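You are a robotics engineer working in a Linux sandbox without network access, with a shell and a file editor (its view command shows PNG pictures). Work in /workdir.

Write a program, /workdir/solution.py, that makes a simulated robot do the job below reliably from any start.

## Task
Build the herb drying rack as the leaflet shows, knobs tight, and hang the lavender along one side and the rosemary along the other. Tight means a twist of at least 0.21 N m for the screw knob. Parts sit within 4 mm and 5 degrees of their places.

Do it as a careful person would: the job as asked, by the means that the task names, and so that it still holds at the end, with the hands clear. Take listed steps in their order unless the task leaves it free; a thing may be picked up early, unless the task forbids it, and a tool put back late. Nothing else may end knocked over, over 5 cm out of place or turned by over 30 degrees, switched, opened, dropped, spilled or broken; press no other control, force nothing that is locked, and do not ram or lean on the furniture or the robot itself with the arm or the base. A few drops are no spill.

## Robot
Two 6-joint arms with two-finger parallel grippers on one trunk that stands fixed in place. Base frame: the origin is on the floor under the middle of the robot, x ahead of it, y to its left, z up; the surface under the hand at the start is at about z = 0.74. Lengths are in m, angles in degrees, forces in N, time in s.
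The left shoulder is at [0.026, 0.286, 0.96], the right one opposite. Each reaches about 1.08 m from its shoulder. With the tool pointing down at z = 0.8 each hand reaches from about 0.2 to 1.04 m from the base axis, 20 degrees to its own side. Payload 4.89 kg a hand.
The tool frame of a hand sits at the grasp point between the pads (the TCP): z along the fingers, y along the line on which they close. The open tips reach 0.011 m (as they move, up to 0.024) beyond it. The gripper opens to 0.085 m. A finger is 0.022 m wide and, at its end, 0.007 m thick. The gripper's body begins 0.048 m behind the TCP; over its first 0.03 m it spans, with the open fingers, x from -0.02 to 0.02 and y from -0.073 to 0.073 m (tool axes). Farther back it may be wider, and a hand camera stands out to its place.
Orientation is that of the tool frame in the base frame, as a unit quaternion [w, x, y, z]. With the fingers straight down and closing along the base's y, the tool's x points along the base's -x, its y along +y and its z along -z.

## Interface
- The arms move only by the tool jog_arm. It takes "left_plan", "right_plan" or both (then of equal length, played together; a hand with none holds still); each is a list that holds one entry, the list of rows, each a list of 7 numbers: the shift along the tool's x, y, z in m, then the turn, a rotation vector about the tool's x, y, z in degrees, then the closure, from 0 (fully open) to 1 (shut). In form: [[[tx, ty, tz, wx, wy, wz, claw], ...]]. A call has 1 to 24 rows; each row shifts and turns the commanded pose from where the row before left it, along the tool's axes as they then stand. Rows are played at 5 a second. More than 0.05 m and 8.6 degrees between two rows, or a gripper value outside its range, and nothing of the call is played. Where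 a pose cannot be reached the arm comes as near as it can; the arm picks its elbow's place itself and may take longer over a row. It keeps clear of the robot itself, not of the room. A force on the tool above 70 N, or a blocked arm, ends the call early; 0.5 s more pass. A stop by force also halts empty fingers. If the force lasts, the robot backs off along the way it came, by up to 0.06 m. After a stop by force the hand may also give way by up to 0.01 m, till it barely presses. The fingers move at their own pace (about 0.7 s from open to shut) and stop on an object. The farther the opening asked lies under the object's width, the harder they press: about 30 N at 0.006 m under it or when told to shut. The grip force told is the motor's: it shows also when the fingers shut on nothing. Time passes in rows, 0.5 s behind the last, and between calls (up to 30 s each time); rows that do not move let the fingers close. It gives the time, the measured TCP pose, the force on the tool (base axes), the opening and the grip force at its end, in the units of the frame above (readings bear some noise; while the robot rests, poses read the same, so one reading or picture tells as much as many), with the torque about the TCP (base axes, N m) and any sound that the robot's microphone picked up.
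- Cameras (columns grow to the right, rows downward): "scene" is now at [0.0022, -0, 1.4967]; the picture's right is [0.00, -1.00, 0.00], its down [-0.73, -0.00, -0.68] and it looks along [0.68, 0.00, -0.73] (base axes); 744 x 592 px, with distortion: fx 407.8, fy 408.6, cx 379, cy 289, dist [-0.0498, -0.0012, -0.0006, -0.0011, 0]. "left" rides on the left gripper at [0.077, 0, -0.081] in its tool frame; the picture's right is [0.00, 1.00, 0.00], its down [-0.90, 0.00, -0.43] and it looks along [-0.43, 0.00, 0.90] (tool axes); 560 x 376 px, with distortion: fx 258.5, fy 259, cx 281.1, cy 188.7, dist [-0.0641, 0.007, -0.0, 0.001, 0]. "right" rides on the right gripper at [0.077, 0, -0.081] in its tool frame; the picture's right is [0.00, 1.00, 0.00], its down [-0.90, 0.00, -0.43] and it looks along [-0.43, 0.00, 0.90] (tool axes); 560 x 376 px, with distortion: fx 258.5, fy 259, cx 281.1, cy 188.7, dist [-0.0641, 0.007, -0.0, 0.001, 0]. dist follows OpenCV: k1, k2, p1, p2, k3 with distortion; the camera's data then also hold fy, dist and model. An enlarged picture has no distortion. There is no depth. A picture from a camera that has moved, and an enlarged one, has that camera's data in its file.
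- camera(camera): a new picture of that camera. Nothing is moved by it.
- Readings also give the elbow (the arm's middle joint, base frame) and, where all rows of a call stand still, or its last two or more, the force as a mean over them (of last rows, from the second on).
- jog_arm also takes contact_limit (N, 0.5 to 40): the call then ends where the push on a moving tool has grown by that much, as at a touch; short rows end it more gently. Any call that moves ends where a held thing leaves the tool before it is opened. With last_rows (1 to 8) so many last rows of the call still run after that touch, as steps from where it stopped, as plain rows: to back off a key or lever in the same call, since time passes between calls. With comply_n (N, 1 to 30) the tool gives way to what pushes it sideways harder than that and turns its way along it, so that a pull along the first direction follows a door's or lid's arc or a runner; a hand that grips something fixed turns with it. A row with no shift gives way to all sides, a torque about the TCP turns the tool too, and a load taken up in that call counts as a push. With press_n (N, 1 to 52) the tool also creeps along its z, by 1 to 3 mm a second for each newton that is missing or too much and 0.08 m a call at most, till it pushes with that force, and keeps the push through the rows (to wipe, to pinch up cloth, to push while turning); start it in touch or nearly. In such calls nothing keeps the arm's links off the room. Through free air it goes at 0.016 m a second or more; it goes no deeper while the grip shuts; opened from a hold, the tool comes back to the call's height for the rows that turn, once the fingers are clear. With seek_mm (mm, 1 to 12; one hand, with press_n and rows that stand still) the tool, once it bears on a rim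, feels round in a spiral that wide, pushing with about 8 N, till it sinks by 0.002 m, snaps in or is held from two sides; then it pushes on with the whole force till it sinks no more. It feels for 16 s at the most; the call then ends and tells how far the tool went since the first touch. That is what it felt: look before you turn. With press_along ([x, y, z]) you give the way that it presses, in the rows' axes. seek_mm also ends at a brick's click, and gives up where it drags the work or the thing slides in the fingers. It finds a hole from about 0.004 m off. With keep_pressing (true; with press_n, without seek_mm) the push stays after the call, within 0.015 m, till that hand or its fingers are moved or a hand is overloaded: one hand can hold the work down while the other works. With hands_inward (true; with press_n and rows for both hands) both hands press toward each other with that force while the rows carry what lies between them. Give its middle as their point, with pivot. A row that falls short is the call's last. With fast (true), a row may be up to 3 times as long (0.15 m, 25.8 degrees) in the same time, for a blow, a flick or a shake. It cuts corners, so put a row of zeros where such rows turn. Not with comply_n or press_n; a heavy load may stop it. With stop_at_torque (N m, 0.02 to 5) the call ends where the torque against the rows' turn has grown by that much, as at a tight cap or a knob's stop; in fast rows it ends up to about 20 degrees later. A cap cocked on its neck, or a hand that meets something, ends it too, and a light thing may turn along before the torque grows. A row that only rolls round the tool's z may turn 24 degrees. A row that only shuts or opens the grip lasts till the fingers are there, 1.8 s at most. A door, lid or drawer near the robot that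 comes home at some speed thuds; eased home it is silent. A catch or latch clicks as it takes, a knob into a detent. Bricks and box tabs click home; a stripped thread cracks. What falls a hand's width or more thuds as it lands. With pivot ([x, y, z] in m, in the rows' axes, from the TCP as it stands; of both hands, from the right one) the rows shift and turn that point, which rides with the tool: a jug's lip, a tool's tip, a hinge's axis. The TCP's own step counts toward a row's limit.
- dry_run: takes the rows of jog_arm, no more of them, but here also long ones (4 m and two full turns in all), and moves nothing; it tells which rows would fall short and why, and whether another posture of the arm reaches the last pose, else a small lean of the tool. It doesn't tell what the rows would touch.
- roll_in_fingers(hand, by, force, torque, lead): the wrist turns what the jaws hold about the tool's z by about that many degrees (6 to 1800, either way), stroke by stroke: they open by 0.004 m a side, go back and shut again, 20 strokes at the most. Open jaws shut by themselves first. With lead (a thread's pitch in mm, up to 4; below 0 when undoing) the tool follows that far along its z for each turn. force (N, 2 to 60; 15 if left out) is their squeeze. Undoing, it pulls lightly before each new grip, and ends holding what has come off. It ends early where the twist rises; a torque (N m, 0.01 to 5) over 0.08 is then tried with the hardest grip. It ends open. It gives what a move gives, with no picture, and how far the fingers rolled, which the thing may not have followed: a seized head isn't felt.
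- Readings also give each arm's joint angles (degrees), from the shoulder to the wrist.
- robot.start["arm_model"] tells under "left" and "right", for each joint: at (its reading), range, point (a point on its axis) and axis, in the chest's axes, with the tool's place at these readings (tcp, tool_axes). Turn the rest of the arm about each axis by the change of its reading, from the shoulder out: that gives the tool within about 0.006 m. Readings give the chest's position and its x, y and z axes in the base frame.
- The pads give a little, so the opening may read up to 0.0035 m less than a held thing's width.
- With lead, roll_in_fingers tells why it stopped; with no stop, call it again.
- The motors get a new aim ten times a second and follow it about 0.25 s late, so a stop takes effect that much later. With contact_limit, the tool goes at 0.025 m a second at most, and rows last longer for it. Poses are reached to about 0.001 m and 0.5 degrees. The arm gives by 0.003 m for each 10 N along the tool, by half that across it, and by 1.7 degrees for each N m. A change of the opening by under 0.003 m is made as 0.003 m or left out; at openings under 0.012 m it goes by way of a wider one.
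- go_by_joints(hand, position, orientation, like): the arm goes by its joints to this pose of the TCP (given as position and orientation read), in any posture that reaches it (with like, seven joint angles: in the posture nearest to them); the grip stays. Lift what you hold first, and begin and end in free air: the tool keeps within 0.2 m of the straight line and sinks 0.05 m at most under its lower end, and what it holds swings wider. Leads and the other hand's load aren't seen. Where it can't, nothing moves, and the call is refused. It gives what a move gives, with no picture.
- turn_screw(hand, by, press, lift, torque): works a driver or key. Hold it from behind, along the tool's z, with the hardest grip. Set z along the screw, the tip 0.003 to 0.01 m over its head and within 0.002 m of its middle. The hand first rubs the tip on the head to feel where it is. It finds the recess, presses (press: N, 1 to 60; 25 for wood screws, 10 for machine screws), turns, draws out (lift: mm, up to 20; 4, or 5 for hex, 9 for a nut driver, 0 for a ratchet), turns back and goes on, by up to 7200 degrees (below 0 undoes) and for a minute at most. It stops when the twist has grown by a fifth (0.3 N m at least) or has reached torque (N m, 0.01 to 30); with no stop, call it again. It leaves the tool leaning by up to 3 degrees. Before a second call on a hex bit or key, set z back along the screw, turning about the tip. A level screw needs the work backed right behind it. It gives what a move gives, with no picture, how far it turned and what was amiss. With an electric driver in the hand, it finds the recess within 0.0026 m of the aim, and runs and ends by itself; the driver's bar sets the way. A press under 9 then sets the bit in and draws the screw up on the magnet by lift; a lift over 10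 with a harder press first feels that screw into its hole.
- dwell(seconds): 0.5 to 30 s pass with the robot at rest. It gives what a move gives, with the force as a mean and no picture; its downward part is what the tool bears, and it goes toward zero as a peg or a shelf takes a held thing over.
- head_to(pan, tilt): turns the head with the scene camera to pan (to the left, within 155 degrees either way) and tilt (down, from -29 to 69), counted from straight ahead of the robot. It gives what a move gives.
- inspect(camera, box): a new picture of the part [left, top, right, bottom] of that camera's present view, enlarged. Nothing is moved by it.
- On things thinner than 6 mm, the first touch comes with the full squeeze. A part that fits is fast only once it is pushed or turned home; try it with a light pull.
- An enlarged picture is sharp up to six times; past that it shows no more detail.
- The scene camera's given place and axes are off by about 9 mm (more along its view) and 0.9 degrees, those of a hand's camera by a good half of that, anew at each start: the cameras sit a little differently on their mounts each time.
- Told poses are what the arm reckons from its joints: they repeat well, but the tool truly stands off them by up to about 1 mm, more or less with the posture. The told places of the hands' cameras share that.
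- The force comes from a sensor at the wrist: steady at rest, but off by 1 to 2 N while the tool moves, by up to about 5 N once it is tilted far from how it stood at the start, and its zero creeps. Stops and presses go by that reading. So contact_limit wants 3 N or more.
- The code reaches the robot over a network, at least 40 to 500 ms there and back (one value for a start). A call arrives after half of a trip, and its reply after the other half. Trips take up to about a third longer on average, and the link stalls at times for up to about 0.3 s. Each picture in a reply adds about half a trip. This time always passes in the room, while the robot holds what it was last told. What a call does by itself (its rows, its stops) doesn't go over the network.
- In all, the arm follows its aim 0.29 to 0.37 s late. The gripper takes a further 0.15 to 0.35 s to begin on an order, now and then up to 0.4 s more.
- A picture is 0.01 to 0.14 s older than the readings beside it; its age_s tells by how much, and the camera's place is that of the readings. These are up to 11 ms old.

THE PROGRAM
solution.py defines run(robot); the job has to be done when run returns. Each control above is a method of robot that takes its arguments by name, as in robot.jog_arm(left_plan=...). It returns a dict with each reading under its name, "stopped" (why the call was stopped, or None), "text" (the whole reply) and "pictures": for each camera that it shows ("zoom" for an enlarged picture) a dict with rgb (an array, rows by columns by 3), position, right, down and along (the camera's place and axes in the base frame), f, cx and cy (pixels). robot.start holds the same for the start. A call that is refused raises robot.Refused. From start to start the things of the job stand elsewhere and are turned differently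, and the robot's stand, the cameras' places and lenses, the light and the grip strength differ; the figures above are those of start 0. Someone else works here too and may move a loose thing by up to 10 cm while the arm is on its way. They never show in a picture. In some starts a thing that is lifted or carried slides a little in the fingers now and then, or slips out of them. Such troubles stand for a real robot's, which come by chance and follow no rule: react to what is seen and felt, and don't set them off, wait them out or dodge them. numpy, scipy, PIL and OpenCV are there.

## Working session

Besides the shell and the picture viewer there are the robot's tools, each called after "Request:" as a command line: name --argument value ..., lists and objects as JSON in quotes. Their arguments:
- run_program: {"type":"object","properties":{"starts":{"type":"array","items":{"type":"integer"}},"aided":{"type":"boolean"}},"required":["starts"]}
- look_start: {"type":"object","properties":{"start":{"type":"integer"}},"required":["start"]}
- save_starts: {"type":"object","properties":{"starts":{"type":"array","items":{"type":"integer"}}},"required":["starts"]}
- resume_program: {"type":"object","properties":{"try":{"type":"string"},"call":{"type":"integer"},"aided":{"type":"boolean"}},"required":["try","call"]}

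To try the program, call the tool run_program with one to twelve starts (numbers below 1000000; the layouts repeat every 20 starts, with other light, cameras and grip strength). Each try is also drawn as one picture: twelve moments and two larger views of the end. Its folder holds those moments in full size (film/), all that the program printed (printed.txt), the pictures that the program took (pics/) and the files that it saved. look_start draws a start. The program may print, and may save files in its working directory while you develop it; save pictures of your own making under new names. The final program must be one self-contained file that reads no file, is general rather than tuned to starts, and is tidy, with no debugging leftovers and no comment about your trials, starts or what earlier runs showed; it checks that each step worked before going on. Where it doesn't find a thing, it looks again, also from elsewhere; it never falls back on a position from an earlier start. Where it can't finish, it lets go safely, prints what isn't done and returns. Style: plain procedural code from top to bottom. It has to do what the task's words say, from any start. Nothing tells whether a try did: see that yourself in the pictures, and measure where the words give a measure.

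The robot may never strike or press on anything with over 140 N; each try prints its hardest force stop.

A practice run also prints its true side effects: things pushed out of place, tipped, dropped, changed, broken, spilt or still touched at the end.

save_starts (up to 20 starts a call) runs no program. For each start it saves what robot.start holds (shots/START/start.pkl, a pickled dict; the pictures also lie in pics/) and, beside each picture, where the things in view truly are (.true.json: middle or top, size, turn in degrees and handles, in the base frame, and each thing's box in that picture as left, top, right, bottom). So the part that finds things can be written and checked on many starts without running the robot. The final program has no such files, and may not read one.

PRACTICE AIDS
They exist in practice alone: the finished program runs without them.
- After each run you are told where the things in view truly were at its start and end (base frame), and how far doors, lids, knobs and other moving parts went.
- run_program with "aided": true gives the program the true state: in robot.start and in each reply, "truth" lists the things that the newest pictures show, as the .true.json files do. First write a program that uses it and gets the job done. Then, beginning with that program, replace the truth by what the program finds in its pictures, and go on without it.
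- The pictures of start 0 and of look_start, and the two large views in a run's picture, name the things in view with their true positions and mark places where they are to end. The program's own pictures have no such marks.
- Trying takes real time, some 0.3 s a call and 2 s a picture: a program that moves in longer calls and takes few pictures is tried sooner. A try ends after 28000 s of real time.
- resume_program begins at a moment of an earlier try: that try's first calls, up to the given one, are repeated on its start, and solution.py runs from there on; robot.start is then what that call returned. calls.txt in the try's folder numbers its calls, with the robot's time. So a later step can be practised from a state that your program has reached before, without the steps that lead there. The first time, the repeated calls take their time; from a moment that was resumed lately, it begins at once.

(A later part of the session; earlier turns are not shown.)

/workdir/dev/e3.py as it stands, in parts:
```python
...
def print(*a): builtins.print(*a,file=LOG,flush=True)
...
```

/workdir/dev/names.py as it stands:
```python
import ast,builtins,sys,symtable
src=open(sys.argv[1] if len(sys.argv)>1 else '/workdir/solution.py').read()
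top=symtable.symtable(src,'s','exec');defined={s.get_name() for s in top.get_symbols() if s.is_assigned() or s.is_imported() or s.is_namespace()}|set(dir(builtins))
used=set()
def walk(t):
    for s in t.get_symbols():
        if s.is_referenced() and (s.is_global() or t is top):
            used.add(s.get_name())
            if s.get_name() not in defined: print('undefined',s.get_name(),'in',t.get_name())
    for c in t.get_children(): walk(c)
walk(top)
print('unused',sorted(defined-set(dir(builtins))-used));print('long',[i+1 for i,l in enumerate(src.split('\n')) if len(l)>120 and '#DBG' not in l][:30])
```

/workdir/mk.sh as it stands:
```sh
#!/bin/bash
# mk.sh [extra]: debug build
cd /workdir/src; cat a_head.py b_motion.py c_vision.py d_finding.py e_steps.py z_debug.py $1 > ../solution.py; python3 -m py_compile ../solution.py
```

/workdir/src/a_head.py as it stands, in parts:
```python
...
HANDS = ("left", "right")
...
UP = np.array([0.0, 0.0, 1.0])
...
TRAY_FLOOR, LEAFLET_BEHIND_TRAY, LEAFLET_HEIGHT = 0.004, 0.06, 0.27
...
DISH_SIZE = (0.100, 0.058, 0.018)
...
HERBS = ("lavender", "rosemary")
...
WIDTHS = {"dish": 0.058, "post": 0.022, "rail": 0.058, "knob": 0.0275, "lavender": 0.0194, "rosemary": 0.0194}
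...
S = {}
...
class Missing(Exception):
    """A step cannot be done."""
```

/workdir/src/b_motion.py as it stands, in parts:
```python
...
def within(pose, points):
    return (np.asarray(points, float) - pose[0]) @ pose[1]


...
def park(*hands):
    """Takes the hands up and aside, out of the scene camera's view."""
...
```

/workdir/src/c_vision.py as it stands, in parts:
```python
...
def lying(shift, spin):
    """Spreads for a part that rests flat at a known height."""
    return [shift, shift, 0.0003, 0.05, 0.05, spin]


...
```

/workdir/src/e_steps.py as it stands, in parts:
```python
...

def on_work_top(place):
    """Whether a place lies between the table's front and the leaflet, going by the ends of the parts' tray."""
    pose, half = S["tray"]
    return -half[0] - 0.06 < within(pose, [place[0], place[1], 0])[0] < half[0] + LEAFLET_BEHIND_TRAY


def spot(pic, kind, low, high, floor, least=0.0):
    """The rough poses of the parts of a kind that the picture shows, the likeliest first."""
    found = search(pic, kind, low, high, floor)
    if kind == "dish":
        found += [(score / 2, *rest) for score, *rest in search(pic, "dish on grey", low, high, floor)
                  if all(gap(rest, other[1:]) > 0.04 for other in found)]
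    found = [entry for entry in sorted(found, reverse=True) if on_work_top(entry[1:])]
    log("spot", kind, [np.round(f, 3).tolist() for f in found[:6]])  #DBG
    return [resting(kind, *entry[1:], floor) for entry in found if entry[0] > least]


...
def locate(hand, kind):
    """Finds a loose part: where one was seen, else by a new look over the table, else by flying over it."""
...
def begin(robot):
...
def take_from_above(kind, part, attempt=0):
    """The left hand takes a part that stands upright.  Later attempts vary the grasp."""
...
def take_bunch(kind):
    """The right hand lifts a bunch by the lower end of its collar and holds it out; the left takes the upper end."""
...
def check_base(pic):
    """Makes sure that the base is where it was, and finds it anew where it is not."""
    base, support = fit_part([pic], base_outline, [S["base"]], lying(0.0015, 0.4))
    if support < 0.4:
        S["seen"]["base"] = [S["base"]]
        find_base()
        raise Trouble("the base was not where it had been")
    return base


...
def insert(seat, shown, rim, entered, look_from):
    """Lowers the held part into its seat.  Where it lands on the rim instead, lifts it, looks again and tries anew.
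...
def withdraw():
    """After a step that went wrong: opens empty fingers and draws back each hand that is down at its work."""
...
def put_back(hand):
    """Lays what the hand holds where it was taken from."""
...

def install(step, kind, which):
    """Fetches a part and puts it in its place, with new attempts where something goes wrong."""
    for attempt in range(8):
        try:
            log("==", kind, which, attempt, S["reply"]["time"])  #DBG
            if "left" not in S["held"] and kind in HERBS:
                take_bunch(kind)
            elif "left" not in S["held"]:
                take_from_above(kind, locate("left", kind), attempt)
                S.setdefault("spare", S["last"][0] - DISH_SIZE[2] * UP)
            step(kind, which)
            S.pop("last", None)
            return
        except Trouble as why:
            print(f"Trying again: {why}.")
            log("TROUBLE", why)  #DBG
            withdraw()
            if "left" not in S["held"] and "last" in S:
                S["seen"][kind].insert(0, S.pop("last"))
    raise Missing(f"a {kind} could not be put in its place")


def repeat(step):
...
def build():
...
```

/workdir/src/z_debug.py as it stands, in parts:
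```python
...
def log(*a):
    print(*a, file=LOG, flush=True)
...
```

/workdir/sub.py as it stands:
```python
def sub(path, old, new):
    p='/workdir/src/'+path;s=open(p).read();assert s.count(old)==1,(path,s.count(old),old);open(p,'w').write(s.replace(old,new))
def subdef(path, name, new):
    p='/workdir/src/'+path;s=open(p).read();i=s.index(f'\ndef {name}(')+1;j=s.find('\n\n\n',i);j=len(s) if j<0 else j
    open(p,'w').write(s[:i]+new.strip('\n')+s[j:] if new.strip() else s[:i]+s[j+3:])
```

```bash
cd /workdir && cat > /tmp/e7.py <<'E'
import sys; sys.path.insert(0,'/workdir')
from sub import sub, subdef
F='e_steps.py'
subdef(F,'on_work_top','''def worth(kind, score, x, y, yaw):
    """A find's score; more for a part of the rack on the tray, and none off the stretch from the table's front to
    the leaflet."""
    pose, half = S["tray"]
    place = within(pose, [x, y, 0])
    on_tray = kind in WIDTHS and kind not in HERBS and (np.abs(place) < half)[:2].all()
    return score * (1 + on_tray) * (-half[0] - 0.06 < place[0] < half[0] + LEAFLET_BEHIND_TRAY)
''')
sub(F,'''    found = [entry for entry in sorted(found, reverse=True) if on_work_top(entry[1:])]
''','''    found = sorted((entry for entry in found if worth(kind, *entry)), key=lambda entry: -worth(kind, *entry))
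''')
subdef(F,'install','''def install(step, kind, which):
    """Fetches a part and puts it in its place, with new attempts where something goes wrong."""
    for attempt in range(10):
        try:
            log("==", kind, which, attempt, S["reply"]["time"])  #DBG
            if attempt:
                withdraw()
            if "left" not in S["held"]:
                S["seen"][kind][:0] = [S.pop("last")] if "last" in S else []
                if kind in HERBS:
                    take_bunch(kind)
                else:
                    take_from_above(kind, locate("left", kind), attempt)
                    S.setdefault("spare", S["last"][0] - DISH_SIZE[2] * UP)
            step(kind, which)
            S.pop("last", None)
            return
        except Trouble as why:
            print(f"Trying again: {why}.")
            log("TROUBLE", why)  #DBG
    raise Missing(f"a {kind} could not be put in its place")
''')
subdef(F,'run','''def give_up():
    """Puts down what the hands still hold."""
    withdraw()
    if "left" in S["held"]:
        put_back("left")


def run(robot):
    begin(robot)
    try:
        build()
        print("The rack is built and the herbs are hung.")
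    except (Trouble, Missing, robot.Refused) as why:
        log("FAILED", why)  #DBG
        print(f"Not finished: {why}.")
        repeat(give_up)
    park(*HANDS)
''')
sub(F,'''    if support < 0.4:
        S["seen"]["base"]''','''    if support < 0.6:
        S["seen"]["base"]''')
sub(F,'''[S["base"]], lying(0.0015, 0.4))''','''[S["base"]], lying(0.003, 0.5))''')
E
python3 /tmp/e7.py; ./mk.sh; python3 dev/names.py
```

```text
unused ['os', 'run', 'time']
long [256, 423, 970, 1045, 1280, 1413, 1414, 1435, 1439, 1444, 1445]
```

Request:
run_program --starts '[41,42,43,44,46,47,48,49,50,51,52,53]' --aided true

```text
start 41: the program ran to its end; ended at 1416 s after 589 calls; force stops 0; side effects: none; picture: runs/014_start41/film.png
truly, at the start (base frame, m): herb rack base middle [0.618, 0.085, 0.755], turned -160.0 degrees; rack post middle [0.744, 0.424, 0.848], turned -89.0 degrees; bud dish middle [0.508, 0.382, 0.753], turned -89.0 degrees; rack post middle [0.745, 0.349, 0.848], turned -89.0 degrees; bud dish middle [0.598, 0.383, 0.753], turned -89.0 degrees; slotted rail middle [0.618, 0.495, 0.75], turned 1.0 degrees; lavender bunch middle [0.532, -0.151, 0.756], turned -94.0 degrees; lavender bunch middle [0.529, -0.206, 0.756], turned -94.0 degrees; lavender bunch middle [0.526, -0.262, 0.756], turned -94.0 degrees; lavender bunch middle [0.524, -0.318, 0.756], turned -94.0 degrees; rosemary bunch middle [0.701, -0.158, 0.756], turned -94.0 degrees; rosemary bunch middle [0.699, -0.214, 0.756], turned -94.0 degrees; rosemary bunch middle [0.696, -0.27, 0.756], turned -94.0 degrees; rosemary bunch middle [0.694, -0.326, 0.756], turned -94.0 degrees; screw knob middle [0.684, 0.43, 0.754], turned 37.0 degrees; screw knob middle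 [0.693, 0.36, 0.754], turned 26.0 degrees
truly, at the end (base frame, m): herb rack base middle [0.618, 0.085, 0.755], turned -160.0 degrees; rack post middle [0.5, 0.041, 0.851], turned -70.0 degrees; bud dish middle [0.67, 0.105, 0.774], turned 20.0 degrees; rack post middle [0.736, 0.129, 0.851], turned -71.0 degrees; bud dish middle [0.567, 0.066, 0.774], turned 21.0 degrees; slotted rail middle [0.617, 0.086, 0.938], turned 21.0 degrees; lavender bunch middle [0.591, 0.058, 0.89], turned -46.0 degrees; lavender bunch middle [0.545, 0.043, 0.89], turned -47.0 degrees; lavender bunch middle [0.634, 0.076, 0.89], turned -47.0 degrees; lavender bunch middle [0.681, 0.092, 0.89], turned -47.0 degrees; rosemary bunch middle [0.688, 0.13, 0.89], turned -46.0 degrees; rosemary bunch middle [0.643, 0.114, 0.89], turned -47.0 degrees; rosemary bunch middle [0.598, 0.097, 0.89], turned -46.0 degrees; rosemary bunch middle [0.553, 0.081, 0.89], turned -47.0 degrees; screw knob middle [0.5, 0.041, 0.954], turned -3.0 degrees; screw knob middle [0.736, 0.129, 0.954], turned -10.0 degrees
Trying again: the post does not go into its seat.
Trying again: the post does not go into its seat.
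Trying again: the post does not go into its seat.
Trying again: the fingers met something on their way to the rosemary.
The rack is built and the herbs are hung.

start 42: the program ran to its end; ended at 220 s after 119 calls; force stops 0; side effects: none; picture: runs/014_start42/film.png
truly, at the start (base frame, m): herb rack base middle [0.588, 0.047, 0.755], turned -106.0 degrees; rack post middle [0.691, 0.357, 0.848], turned -91.0 degrees; bud dish middle [0.454, 0.323, 0.753], turned -91.0 degrees; rack post middle [0.69, 0.282, 0.848], turned -91.0 degrees; bud dish middle [0.544, 0.321, 0.753], turned -91.0 degrees; slotted rail middle [0.568, 0.432, 0.75], turned -1.0 degrees; lavender bunch middle [0.487, -0.199, 0.756], turned -93.0 degrees; lavender bunch middle [0.485, -0.255, 0.756], turned -93.0 degrees; lavender bunch middle [0.484, -0.311, 0.756], turned -93.0 degrees; lavender bunch middle [0.482, -0.367, 0.756], turned -93.0 degrees; rosemary bunch middle [0.657, -0.205, 0.756], turned -93.0 degrees; rosemary bunch middle [0.655, -0.261, 0.756], turned -93.0 degrees; rosemary bunch middle [0.654, -0.317, 0.756], turned -93.0 degrees; rosemary bunch middle [0.652, -0.373, 0.756], turned -93.0 degrees; screw knob middle [0.633, 0.371, 0.754], turned -87.0 degrees; screw knob middle [0.615, 0.292, 0.754], turned -144.0 degrees
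truly, at the end (base frame, m): herb rack base middle [0.588, 0.047, 0.755], turned -106.0 degrees; rack post middle [0.552, -0.073, 0.851], turned -106.0 degrees; bud dish middle [0.571, -0.005, 0.774], turned -107.0 degrees; rack post middle [0.663, -0.106, 0.768], turned -106.0 degrees; bud dish middle [0.603, 0.101, 0.774], turned -106.0 degrees; slotted rail middle [0.568, 0.432, 0.75], turned -1.0 degrees; lavender bunch middle [0.487, -0.199, 0.756], turned -93.0 degrees; lavender bunch middle [0.485, -0.255, 0.756], turned -93.0 degrees; lavender bunch middle [0.484, -0.311, 0.756], turned -93.0 degrees; lavender bunch middle [0.482, -0.367, 0.756], turned -93.0 degrees; rosemary bunch middle [0.657, -0.205, 0.756], turned -93.0 degrees; rosemary bunch middle [0.655, -0.261, 0.756], turned -93.0 degrees; rosemary bunch middle [0.654, -0.317, 0.756], turned -93.0 degrees; rosemary bunch middle [0.652, -0.373, 0.756], turned -93.0 degrees; screw knob middle [0.633, 0.371, 0.754], turned -87.0 degrees; screw knob middle [0.615, 0.292, 0.754], turned -144.0 degrees
Trying again: the post does not sit in its place.
Not finished: no loose post can be found within reach.

start 43: the program ran to its end; ended at 124 s after 75 calls; force stops 0; side effects: none; picture: runs/014_start43/film.png
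truly, at the start (base frame, m): herb rack base middle [0.628, 0.193, 0.755], turned -88.0 degrees; rack post middle [0.743, 0.497, 0.848], turned -90.0 degrees; bud dish middle [0.506, 0.458, 0.753], turned -90.0 degrees; rack post middle [0.743, 0.422, 0.848], turned -90.0 degrees; bud dish middle [0.596, 0.458, 0.753], turned -90.0 degrees; slotted rail middle [0.618, 0.57, 0.75], turned 0.0 degrees; lavender bunch middle [0.531, -0.046, 0.756], turned -93.0 degrees; lavender bunch middle [0.529, -0.102, 0.756], turned -93.0 degrees; lavender bunch middle [0.528, -0.158, 0.756], turned -93.0 degrees; lavender bunch middle [0.526, -0.213, 0.756], turned -93.0 degrees; rosemary bunch middle [0.701, -0.051, 0.756], turned -93.0 degrees; rosemary bunch middle [0.699, -0.107, 0.756], turned -93.0 degrees; rosemary bunch middle [0.698, -0.163, 0.756], turned -93.0 degrees; rosemary bunch middle [0.696, -0.219, 0.756], turned -93.0 degrees; screw knob middle [0.689, 0.504, 0.754], turned 72.0 degrees; screw knob middle [0.675, 0.422, 0.754], turned 90.0 degrees
truly, at the end (base frame, m): herb rack base middle [0.628, 0.193, 0.755], turned -88.0 degrees; rack post middle [0.743, 0.497, 0.848], turned -90.0 degrees; bud dish middle [0.536, 0.436, 0.753], turned -90.0 degrees; rack post middle [0.743, 0.422, 0.848], turned -90.0 degrees; bud dish middle [0.602, 0.458, 0.753], turned -90.0 degrees; slotted rail middle [0.618, 0.57, 0.75], turned 0.0 degrees; lavender bunch middle [0.531, -0.046, 0.756], turned -93.0 degrees; lavender bunch middle [0.529, -0.102, 0.756], turned -93.0 degrees; lavender bunch middle [0.528, -0.158, 0.756], turned -93.0 degrees; lavender bunch middle [0.526, -0.213, 0.756], turned -93.0 degrees; rosemary bunch middle [0.701, -0.051, 0.756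], turned -93.0 degrees; rosemary bunch middle [0.699, -0.107, 0.756], turned -93.0 degrees; rosemary bunch middle [0.698, -0.163, 0.756], turned -93.0 degrees; rosemary bunch middle [0.696, -0.219, 0.756], turned -93.0 degrees; screw knob middle [0.689, 0.504, 0.754], turned 72.0 degrees; screw knob middle [0.675, 0.422, 0.754], turned 90.0 degrees
Trying again: the fingers did not shut on the dish.
Trying again: the fingers met something on their way to the dish.
Trying again: the fingers met something on their way to the dish.
Trying again: the fingers met something on their way to the dish.
Trying again: the fingers met something on their way to the dish.
Trying again: the fingers met something on their way to the dish.
Trying again: the fingers met something on their way to the dish.
Trying again: the fingers met something on their way to the dish.
Trying again: the fingers met something on their way to the dish.
Trying again: the fingers met something on their way to the dish.
Not finished: a dish could not be put in its place.

start 44: the program ran to its end; ended at 237 s after 107 calls; force stops 0; side effects: none; picture: runs/014_start44/film.png
truly, at the start (base frame, m): herb rack base middle [0.665, -0.088, 0.755], turned 9.0 degrees; rack post middle [0.798, 0.283, 0.848], turned -89.0 degrees; bud dish middle [0.562, 0.241, 0.753], turned -89.0 degrees; rack post middle [0.799, 0.208, 0.848], turned -89.0 degrees; bud dish middle [0.652, 0.242, 0.753], turned -89.0 degrees; slotted rail middle [0.673, 0.354, 0.75], turned 1.0 degrees; lavender bunch middle [0.586, -0.251, 0.756], turned -95.0 degrees; lavender bunch middle [0.582, -0.307, 0.756], turned -95.0 degrees; lavender bunch middle [0.578, -0.363, 0.756], turned -95.0 degrees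; lavender bunch middle [0.574, -0.419, 0.756], turned -95.0 degrees; rosemary bunch middle [0.755, -0.262, 0.756], turned -95.0 degrees; rosemary bunch middle [0.751, -0.318, 0.756], turned -95.0 degrees; rosemary bunch middle [0.748, -0.374, 0.756], turned -95.0 degrees; rosemary bunch middle [0.744, -0.43, 0.756], turned -95.0 degrees; screw knob middle [0.756, 0.291, 0.754], turned -72.0 degrees; screw knob middle [0.751, 0.21, 0.754], turned -141.0 degrees
truly, at the end (base frame, m): herb rack base middle [0.665, 0.031, 0.755], turned -1.0 degrees; rack post middle [0.791, 0.029, 0.851], turned -91.0 degrees; bud dish middle [0.72, 0.031, 0.774], turned -1.0 degrees; rack post middle [0.631, 0.033, 0.794], turned -90.0 degrees; bud dish middle [0.61, 0.033, 0.774], turned -1.0 degrees; slotted rail middle [0.673, 0.354, 0.75], turned 1.0 degrees; lavender bunch middle [0.586, -0.251, 0.756], turned -95.0 degrees; lavender bunch middle [0.582, -0.307, 0.756], turned -95.0 degrees; lavender bunch middle [0.578, -0.363, 0.756], turned -95.0 degrees; lavender bunch middle [0.574, -0.419, 0.756], turned -95.0 degrees; rosemary bunch middle [0.755, -0.262, 0.756], turned -95.0 degrees; rosemary bunch middle [0.751, -0.318, 0.756], turned -95.0 degrees; rosemary bunch middle [0.748, -0.374, 0.756], turned -95.0 degrees; rosemary bunch middle [0.744, -0.43, 0.756], turned -95.0 degrees; screw knob middle [0.756, 0.291, 0.754], turned -72.0 degrees; screw knob middle [0.751, 0.21, 0.754], turned -141.0 degrees
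Trying again: the post does not sit in its place.
Not finished: no loose post can be found within reach.

start 46: the program ran to its end; ended at 1011 s after 406 calls; force stops 0; side effects: none; picture: runs/014_start46/film.png
truly, at the start (base frame, m): herb rack base middle [0.813, 0.031, 0.755], turned -82.0 degrees; rack post middle [0.841, 0.362, 0.848], turned -89.0 degrees; bud dish middle [0.604, 0.321, 0.753], turned -89.0 degrees; rack post middle [0.841, 0.287, 0.848], turned -89.0 degrees; bud dish middle [0.694, 0.322, 0.753], turned -89.0 degrees; slotted rail middle [0.715, 0.434, 0.75], turned 1.0 degrees; lavender bunch middle [0.634, -0.219, 0.756], turned -92.0 degrees; lavender bunch middle [0.633, -0.275, 0.756], turned -92.0 degrees; lavender bunch middle [0.632, -0.331, 0.756], turned -92.0 degrees; lavender bunch middle [0.631, -0.387, 0.756], turned -92.0 degrees; rosemary bunch middle [0.804, -0.223, 0.756], turned -92.0 degrees; rosemary bunch middle [0.803, -0.279, 0.756], turned -92.0 degrees; rosemary bunch middle [0.802, -0.335, 0.756], turned -92.0 degrees; rosemary bunch middle [0.8, -0.391, 0.756], turned -92.0 degrees; screw knob middle [0.767, 0.356, 0.754], turned 14.0 degrees; screw knob middle [0.773, 0.287, 0.754], turned 91.0 degrees
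truly, at the end (base frame, m): herb rack base middle [0.704, 0.05, 0.755], turned -82.0 degrees; rack post middle [0.721, -0.074, 0.851], turned -83.0 degrees; bud dish middle [0.712, -0.004, 0.774], turned -82.0 degrees; rack post middle [0.686, 0.175, 0.851], turned -83.0 degrees; bud dish middle [0.696, 0.105, 0.774], turned -82.0 degrees; slotted rail middle [0.705, 0.051, 0.938], turned -82.0 degrees; lavender bunch middle [0.726, 0.019, 0.89], turned 31.0 degrees; lavender bunch middle [0.718, 0.067, 0.89], turned 30.0 degrees; lavender bunch middle [0.732, -0.029, 0.89], turned 30.0 degrees; lavender bunch middle [0.711, 0.114, 0.89], turned 30.0 degrees; rosemary bunch middle [0.676, 0.129, 0.89], turned 31.0 degrees; rosemary bunch middle [0.689, 0.036, 0.89], turned 31.0 degrees; rosemary bunch middle [0.684, 0.083, 0.89], turned 31.0 degrees; rosemary bunch middle [0.695, -0.012, 0.89], turned 30.0 degrees; screw knob middle [0.686, 0.175, 0.954], turned -19.0 degrees; screw knob middle [0.721, -0.074, 0.954], turned 63.0 degrees
Trying again: the left hand was stopped: stopped in row 2 (left hand): the held thing left the tool; the commanded pose is now the measured one.
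Trying again: the fingers met something on their way to the rosemary.
The rack is built and the herbs are hung.

start 47: the program ran to its end; ended at 1055 s after 431 calls; force stops 0; side effects: none; picture: runs/014_start47/film.png
truly, at the start (base frame, m): herb rack base middle [0.673, 0.081, 0.755], turned -86.0 degrees; rack post middle [0.747, 0.379, 0.848], turned -90.0 degrees; bud dish middle [0.51, 0.341, 0.753], turned -90.0 degrees; rack post middle [0.747, 0.304, 0.848], turned -90.0 degrees; bud dish middle [0.596, 0.353, 0.753], turned 82.0 degrees; slotted rail middle [0.622, 0.453, 0.75], turned 0.0 degrees; lavender bunch middle [0.522, -0.15, 0.756], turned -90.0 degrees; lavender bunch middle [0.523, -0.206, 0.756], turned -90.0 degrees; lavender bunch middle [0.523, -0.262, 0.756], turned -90.0 degrees; lavender bunch middle [0.524, -0.318, 0.756], turned -90.0 degrees; rosemary bunch middle [0.692, -0.148, 0.756], turned -90.0 degrees; rosemary bunch middle [0.693, -0.204, 0.756], turned -90.0 degrees; rosemary bunch middle [0.693, -0.26, 0.756], turned -90.0 degrees; rosemary bunch middle [0.694, -0.316, 0.756], turned -90.0 degrees; screw knob middle [0.694, 0.348, 0.754], turned -144.0 degrees; screw knob middle [0.694, 0.285, 0.754], turned 159.0 degrees
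truly, at the end (base frame, m): herb rack base middle [0.673, 0.081, 0.755], turned -86.0 degrees; rack post middle [0.664, 0.206, 0.851], turned -87.0 degrees; bud dish middle [0.677, 0.026, 0.774], turned -86.0 degrees; rack post middle [0.682, -0.045, 0.851], turned -87.0 degrees; bud dish middle [0.669, 0.136, 0.774], turned 94.0 degrees; slotted rail middle [0.673, 0.08, 0.938], turned -86.0 degrees; lavender bunch middle [0.691, 0.046, 0.89], turned 28.0 degrees; lavender bunch middle [0.684, 0.144, 0.89], turned 27.0 degrees; lavender bunch middle [0.695, -0.001, 0.89], turned 26.0 degrees; lavender bunch middle [0.687, 0.094, 0.89], turned 26.0 degrees; rosemary bunch middle [0.649, 0.161, 0.89], turned 25.0 degrees; rosemary bunch middle [0.658, 0.065, 0.89], turned 28.0 degrees; rosemary bunch middle [0.654, 0.113, 0.89], turned 26.0 degrees; rosemary bunch middle [0.661, 0.018, 0.89], turned 28.0 degrees; screw knob middle [0.664, 0.206, 0.954], turned -178.0 degrees; screw knob middle [0.682, -0.045, 0.954], turned 175.0 degrees
Trying again: the fingers met something on their way to the lavender.
Trying again: the fingers met something on their way to the rosemary.
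The rack is built and the herbs are hung.

start 48: the program ran to its end; ended at 682 s after 386 calls; force stops 0; side effects: none; picture: runs/014_start48/film.png
truly, at the start (base frame, m): herb rack base middle [0.669, -0.06, 0.755], turned 152.0 degrees; rack post middle [0.789, 0.294, 0.848], turned -84.0 degrees; bud dish middle [0.557, 0.23, 0.753], turned -84.0 degrees; rack post middle [0.796, 0.219, 0.848], turned -84.0 degrees; bud dish middle [0.647, 0.24, 0.753], turned -84.0 degrees; slotted rail middle [0.657, 0.353, 0.75], turned 6.0 degrees; lavender bunch middle [0.584, -0.269, 0.756], turned -93.0 degrees; lavender bunch middle [0.582, -0.325, 0.756], turned -93.0 degrees; lavender bunch middle [0.58, -0.381, 0.756], turned -93.0 degrees; lavender bunch middle [0.578, -0.437, 0.756], turned -93.0 degrees; rosemary bunch middle [0.754, -0.274, 0.756], turned -93.0 degrees; rosemary bunch middle [0.752, -0.33, 0.756], turned -93.0 degrees; rosemary bunch middle [0.75, -0.386, 0.756], turned -93.0 degrees; rosemary bunch middle [0.748, -0.442, 0.756], turned -93.0 degrees; screw knob middle [0.721, 0.287, 0.754], turned 96.0 degrees; screw knob middle [0.729, 0.212, 0.754], turned 96.0 degrees
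truly, at the end (base frame, m): herb rack base middle [0.668, 0.038, 0.755], turned 172.0 degrees; rack post middle [0.852, 0.01, 0.85], turned -98.0 degrees; bud dish middle [0.723, 0.031, 0.774], turned -8.0 degrees; rack post middle [0.865, 0.01, 0.832], turned -98.0 degrees; bud dish middle [0.613, 0.047, 0.774], turned -8.0 degrees; slotted rail middle [0.657, 0.353, 0.75], turned 6.0 degrees; lavender bunch middle [0.584, -0.269, 0.756], turned -93.0 degrees; lavender bunch middle [0.582, -0.325, 0.756], turned -93.0 degrees; lavender bunch middle [0.58, -0.381, 0.756], turned -93.0 degrees; lavender bunch middle [0.578, -0.437, 0.756], turned -93.0 degrees; rosemary bunch middle [0.754, -0.274, 0.756], turned -93.0 degrees; rosemary bunch middle [0.752, -0.33, 0.756], turned -93.0 degrees; rosemary bunch middle [0.75, -0.386, 0.756], turned -93.0 degrees; rosemary bunch middle [0.748, -0.442, 0.756], turned -93.0 degrees; screw knob middle [0.721, 0.287, 0.754], turned 96.0 degrees; screw knob middle [0.729, 0.212, 0.754], turned 96.0 degrees
Trying again: the post does not sit in its place.
Trying again: there is no room for the hand around the post.
Trying again: the post does not go into its seat.
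Trying again: the post does not go into its seat.
Trying again: the post does not go into its seat.
Trying again: the post does not sit in its place.
Trying again: there is no room for the hand around the post.
Trying again: the post is no longer where it was seen.
Trying again: the post is no longer where it was seen.
Not finished: no loose post can be found within reach.

start 49: the program ran to its end; ended at 923 s after 322 calls; force stops 0; side effects: none; picture: runs/014_start49/film.png
truly, at the start (base frame, m): herb rack base middle [0.618, 0.036, 0.755], turned 172.0 degrees; rack post middle [0.742, 0.318, 0.848], turned -87.0 degrees; bud dish middle [0.507, 0.267, 0.753], turned -87.0 degrees; rack post middle [0.746, 0.243, 0.848], turned -87.0 degrees; bud dish middle [0.597, 0.272, 0.753], turned -87.0 degrees; slotted rail middle [0.614, 0.385, 0.75], turned 3.0 degrees; lavender bunch middle [0.532, -0.256, 0.756], turned -91.0 degrees; lavender bunch middle [0.532, -0.312, 0.756], turned -91.0 degrees; lavender bunch middle [0.532, -0.368, 0.756], turned -91.0 degrees; lavender bunch middle [0.532, -0.424, 0.756], turned -91.0 degrees; rosemary bunch middle [0.702, -0.256, 0.756], turned -91.0 degrees; rosemary bunch middle [0.702, -0.312, 0.756], turned -91.0 degrees; rosemary bunch middle [0.702, -0.368, 0.756], turned -91.0 degrees; rosemary bunch middle [0.702, -0.424, 0.756], turned -91.0 degrees; screw knob middle [0.674, 0.315, 0.754], turned 93.0 degrees; screw knob middle [0.678, 0.24, 0.754], turned 93.0 degrees
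truly, at the end (base frame, m): herb rack base middle [0.618, 0.036, 0.755], turned 172.0 degrees; rack post middle [0.494, 0.055, 0.851], turned -100.0 degrees; bud dish middle [0.672, 0.028, 0.774], turned -9.0 degrees; rack post middle [0.744, 0.018, 0.852], turned -99.0 degrees; bud dish middle [0.564, 0.045, 0.774], turned -9.0 degrees; slotted rail middle [0.619, 0.037, 0.938], turned -8.0 degrees; lavender bunch middle [0.583, 0.025, 0.891], turned 104.0 degrees; lavender bunch middle [0.49, 0.174, 0.757], turned 147.0 degrees; lavender bunch middle [0.63, 0.017, 0.891], turned 105.0 degrees; lavender bunch middle [0.678, 0.011, 0.891], turned 104.0 degrees; rosemary bunch middle [0.702, -0.256, 0.756], turned -91.0 degrees; rosemary bunch middle [0.702, -0.312, 0.756], turned -91.0 degrees; rosemary bunch middle [0.702, -0.368, 0.756], turned -91.0 degrees; rosemary bunch middle [0.702, -0.424, 0.756], turned -91.0 degrees; screw knob middle [0.494, 0.055, 0.954], turned 60.0 degrees; screw knob middle [0.744, 0.018, 0.954], turned -78.0 degrees
Trying again: the post does not go into its seat.
Trying again: the lavender does not go into its slot.
Trying again: the lavender does not go into its slot.
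Trying again: the lavender does not go into its slot.
Trying again: the lavender does not go into its slot.
Trying again: the lavender does not go into its slot.
Trying again: the lavender does not go into its slot.
Trying again: the lavender does not go into its slot.
Trying again: the lavender does not go into its slot.
Trying again: the lavender does not go into its slot.
Trying again: the lavender does not go into its slot.
Not finished: a lavender could not be put in its place.
Trying again: the left hand was stopped: stopped in row 11 (left hand): the held thing left the tool; the commanded pose is now the measured one.

start 50: the program ran to its end; ended at 261 s after 122 calls; force stops 0; side effects: none; picture: runs/014_start50/film.png
truly, at the start (base frame, m): herb rack base middle [0.823, 0.141, 0.755], turned -95.0 degrees; rack post middle [0.899, 0.441, 0.848], turned -90.0 degrees; bud dish middle [0.662, 0.401, 0.753], turned -90.0 degrees; rack post middle [0.899, 0.366, 0.848], turned -90.0 degrees; bud dish middle [0.752, 0.401, 0.753], turned -90.0 degrees; slotted rail middle [0.774, 0.514, 0.75], turned 0.0 degrees; lavender bunch middle [0.682, -0.106, 0.756], turned -91.0 degrees; lavender bunch middle [0.682, -0.162, 0.756], turned -91.0 degrees; lavender bunch middle [0.682, -0.218, 0.756], turned -91.0 degrees; lavender bunch middle [0.682, -0.274, 0.756], turned -91.0 degrees; rosemary bunch middle [0.852, -0.106, 0.756], turned -91.0 degrees; rosemary bunch middle [0.852, -0.162, 0.756], turned -91.0 degrees; rosemary bunch middle [0.852, -0.218, 0.756], turned -91.0 degrees; rosemary bunch middle [0.852, -0.274, 0.756], turned -91.0 degrees; screw knob middle [0.821, 0.409, 0.754], turned -99.0 degrees; screw knob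 middle [0.831, 0.366, 0.754], turned 90.0 degrees
truly, at the end (base frame, m): herb rack base middle [0.764, 0.141, 0.755], turned -95.0 degrees; rack post middle [0.864, 0.006, 0.769], turned -93.0 degrees; bud dish middle [0.759, 0.086, 0.774], turned -95.0 degrees; rack post middle [0.753, 0.016, 0.874], turned -95.0 degrees; bud dish middle [0.768, 0.196, 0.774], turned -95.0 degrees; slotted rail middle [0.774, 0.514, 0.75], turned 0.0 degrees; lavender bunch middle [0.682, -0.106, 0.756], turned -91.0 degrees; lavender bunch middle [0.682, -0.162, 0.756], turned -91.0 degrees; lavender bunch middle [0.682, -0.218, 0.756], turned -91.0 degrees; lavender bunch middle [0.682, -0.274, 0.756], turned -91.0 degrees; rosemary bunch middle [0.852, -0.106, 0.756], turned -91.0 degrees; rosemary bunch middle [0.852, -0.162, 0.756], turned -91.0 degrees; rosemary bunch middle [0.852, -0.218, 0.756], turned -91.0 degrees; rosemary bunch middle [0.852, -0.274, 0.756], turned -91.0 degrees; screw knob middle [0.821, 0.409, 0.754], turned -99.0 degrees; screw knob middle [0.831, 0.366, 0.754], turned 90.0 degrees
Trying again: the post does not sit in its place.
Not finished: no loose post can be found within reach.

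start 51: the program ran to its end; ended at 273 s after 135 calls; force stops 0; side effects: none; picture: runs/014_start51/film.png
truly, at the start (base frame, m): herb rack base middle [0.624, 0.13, 0.755], turned 79.0 degrees; rack post middle [0.743, 0.447, 0.848], turned -90.0 degrees; bud dish middle [0.506, 0.408, 0.753], turned -90.0 degrees; rack post middle [0.743, 0.372, 0.848], turned -90.0 degrees; bud dish middle [0.596, 0.408, 0.753], turned -90.0 degrees; slotted rail middle [0.618, 0.52, 0.75], turned 0.0 degrees; lavender bunch middle [0.535, -0.091, 0.756], turned -91.0 degrees; lavender bunch middle [0.535, -0.147, 0.756], turned -91.0 degrees; lavender bunch middle [0.535, -0.203, 0.756], turned -91.0 degrees; lavender bunch middle [0.535, -0.259, 0.756], turned -91.0 degrees; rosemary bunch middle [0.705, -0.092, 0.756], turned -91.0 degrees; rosemary bunch middle [0.705, -0.148, 0.756], turned -91.0 degrees; rosemary bunch middle [0.705, -0.204, 0.756], turned -91.0 degrees; rosemary bunch middle [0.705, -0.26, 0.756], turned -91.0 degrees; screw knob middle [0.675, 0.447, 0.754], turned 90.0 degrees; screw knob middle [0.66, 0.361, 0.754], turned 58.0 degrees
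truly, at the end (base frame, m): herb rack base middle [0.624, 0.13, 0.755], turned 79.0 degrees; rack post middle [0.683, -0.012, 0.798], turned -101.0 degrees; bud dish middle [0.613, 0.076, 0.774], turned -101.0 degrees; rack post middle [0.724, -0.018, 0.767], turned -101.0 degrees; bud dish middle [0.635, 0.184, 0.774], turned -102.0 degrees; slotted rail middle [0.618, 0.52, 0.75], turned 0.0 degrees; lavender bunch middle [0.535, -0.091, 0.756], turned -91.0 degrees; lavender bunch middle [0.535, -0.147, 0.756], turned -91.0 degrees; lavender bunch middle [0.535, -0.203, 0.756], turned -91.0 degrees; lavender bunch middle [0.535, -0.259, 0.756], turned -91.0 degrees; rosemary bunch middle [0.705, -0.092, 0.756], turned -91.0 degrees; rosemary bunch middle [0.705, -0.148, 0.756], turned -91.0 degrees; rosemary bunch middle [0.705, -0.204, 0.756], turned -91.0 degrees; rosemary bunch middle [0.705, -0.26, 0.756], turned -91.0 degrees; screw knob middle [0.675, 0.447, 0.754], turned 90.0 degrees; screw knob middle [0.66, 0.361, 0.754], turned 58.0 degrees
Trying again: the post does not sit in its place.
Trying again: the post does not sit in its place.
Not finished: no loose post can be found within reach.

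start 52: the program ran to its end; ended at 595 s after 447 calls; force stops 0; side effects: none; picture: runs/014_start52/film.png
truly, at the start (base frame, m): herb rack base middle [0.688, 0.019, 0.755], turned -93.0 degrees; rack post middle [0.794, 0.343, 0.848], turned -91.0 degrees; bud dish middle [0.556, 0.308, 0.753], turned -91.0 degrees; rack post middle [0.793, 0.268, 0.848], turned -91.0 degrees; bud dish middle [0.646, 0.306, 0.753], turned -91.0 degrees; slotted rail middle [0.67, 0.418, 0.75], turned -1.0 degrees; lavender bunch middle [0.582, -0.206, 0.756], turned -91.0 degrees; lavender bunch middle [0.582, -0.262, 0.756], turned -91.0 degrees; lavender bunch middle [0.582, -0.318, 0.756], turned -91.0 degrees; lavender bunch middle [0.582, -0.374, 0.756], turned -91.0 degrees; rosemary bunch middle [0.752, -0.206, 0.756], turned -91.0 degrees; rosemary bunch middle [0.752, -0.262, 0.756], turned -91.0 degrees; rosemary bunch middle [0.752, -0.318, 0.756], turned -91.0 degrees; rosemary bunch middle [0.752, -0.374, 0.756], turned -91.0 degrees; screw knob middle [0.726, 0.344, 0.754], turned 89.0 degrees; screw knob middle [0.725, 0.298, 0.754], turned 68.0 degrees
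truly, at the end (base frame, m): herb rack base middle [0.688, 0.019, 0.755], turned -93.0 degrees; rack post middle [0.771, -0.112, 0.778], turned -94.0 degrees; bud dish middle [0.685, -0.037, 0.774], turned -93.0 degrees; rack post middle [0.895, 0.265, 0.762], turned -90.0 degrees; bud dish middle [0.69, 0.074, 0.774], turned -93.0 degrees; slotted rail middle [0.67, 0.418, 0.75], turned -1.0 degrees; lavender bunch middle [0.582, -0.206, 0.756], turned -91.0 degrees; lavender bunch middle [0.582, -0.262, 0.756], turned -91.0 degrees; lavender bunch middle [0.582, -0.318, 0.756], turned -91.0 degrees; lavender bunch middle [0.582, -0.374, 0.756], turned -91.0 degrees; rosemary bunch middle [0.752, -0.206, 0.756], turned -91.0 degrees; rosemary bunch middle [0.752, -0.262, 0.756], turned -91.0 degrees; rosemary bunch middle [0.752, -0.318, 0.756], turned -91.0 degrees; rosemary bunch middle [0.752, -0.374, 0.756], turned -91.0 degrees; screw knob middle [0.726, 0.344, 0.754], turned 89.0 degrees; screw knob middle [0.725, 0.298, 0.754], turned 68.0 degrees
Trying again: the post does not sit in its place.
Trying again: the post does not go into its seat.
Trying again: the post does not go into its seat.
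Trying again: the post does not go into its seat.
Trying again: the post does not go into its seat.
Trying again: the post does not go into its seat.
Trying again: the post does not go into its seat.
Trying again: the post does not go into its seat.
Trying again: the post does not go into its seat.
Trying again: the left hand fell short of its goal.
Not finished: a post could not be put in its place.
Trying again: the left hand fell short of its goal.

start 53: the program ran to its end; ended at 648 s after 455 calls; force stops 0; side effects: none; picture: runs/014_start53/film.png
truly, at the start (base frame, m): herb rack base middle [0.735, 0.081, 0.755], turned -84.0 degrees; rack post middle [0.845, 0.38, 0.848], turned -91.0 degrees; bud dish middle [0.608, 0.344, 0.753], turned -91.0 degrees; rack post middle [0.845, 0.305, 0.848], turned -91.0 degrees; bud dish middle [0.698, 0.343, 0.753], turned -91.0 degrees; slotted rail middle [0.721, 0.454, 0.75], turned -1.0 degrees; lavender bunch middle [0.627, -0.145, 0.756], turned -93.0 degrees; lavender bunch middle [0.625, -0.201, 0.756], turned -93.0 degrees; lavender bunch middle [0.623, -0.257, 0.756], turned -93.0 degrees; lavender bunch middle [0.622, -0.313, 0.756], turned -93.0 degrees; rosemary bunch middle [0.797, -0.15, 0.756], turned -93.0 degrees; rosemary bunch middle [0.795, -0.206, 0.756], turned -93.0 degrees; rosemary bunch middle [0.793, -0.262, 0.756], turned -93.0 degrees; rosemary bunch middle [0.792, -0.318, 0.756], turned -93.0 degrees; screw knob middle [0.785, 0.362, 0.754], turned -106.0 degrees; screw knob middle [0.777, 0.306, 0.754], turned 89.0 degrees
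truly, at the end (base frame, m): herb rack base middle [0.735, 0.081, 0.755], turned -84.0 degrees; rack post middle [0.84, -0.032, 0.789], turned -83.0 degrees; bud dish middle [0.741, 0.026, 0.774], turned -84.0 degrees; rack post middle [0.945, 0.304, 0.763], turned -91.0 degrees; bud dish middle [0.73, 0.135, 0.774], turned -84.0 degrees; slotted rail middle [0.721, 0.454, 0.75], turned -1.0 degrees; lavender bunch middle [0.627, -0.145, 0.756], turned -93.0 degrees; lavender bunch middle [0.625, -0.201, 0.756], turned -93.0 degrees; lavender bunch middle [0.623, -0.257, 0.756], turned -93.0 degrees; lavender bunch middle [0.622, -0.313, 0.756], turned -93.0 degrees; rosemary bunch middle [0.797, -0.15, 0.756], turned -93.0 degrees; rosemary bunch middle [0.795, -0.206, 0.756], turned -93.0 degrees; rosemary bunch middle [0.793, -0.262, 0.756], turned -93.0 degrees; rosemary bunch middle [0.792, -0.318, 0.756], turned -93.0 degrees; screw knob middle [0.785, 0.362, 0.754], turned -106.0 degrees; screw knob middle [0.777, 0.306, 0.754], turned 89.0 degrees
Trying again: the post does not sit in its place.
Trying again: the post does not go into its seat.
Trying again: the post does not go into its seat.
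Trying again: the post does not go into its seat.
Trying again: the post does not go into its seat.
Trying again: the post does not go into its seat.
Trying again: the post does not go into its seat.
Trying again: the post does not go into its seat.
Trying again: the post does not go into its seat.
Trying again: the post does not go into its seat.
Not finished: a post could not be put in its place.
```

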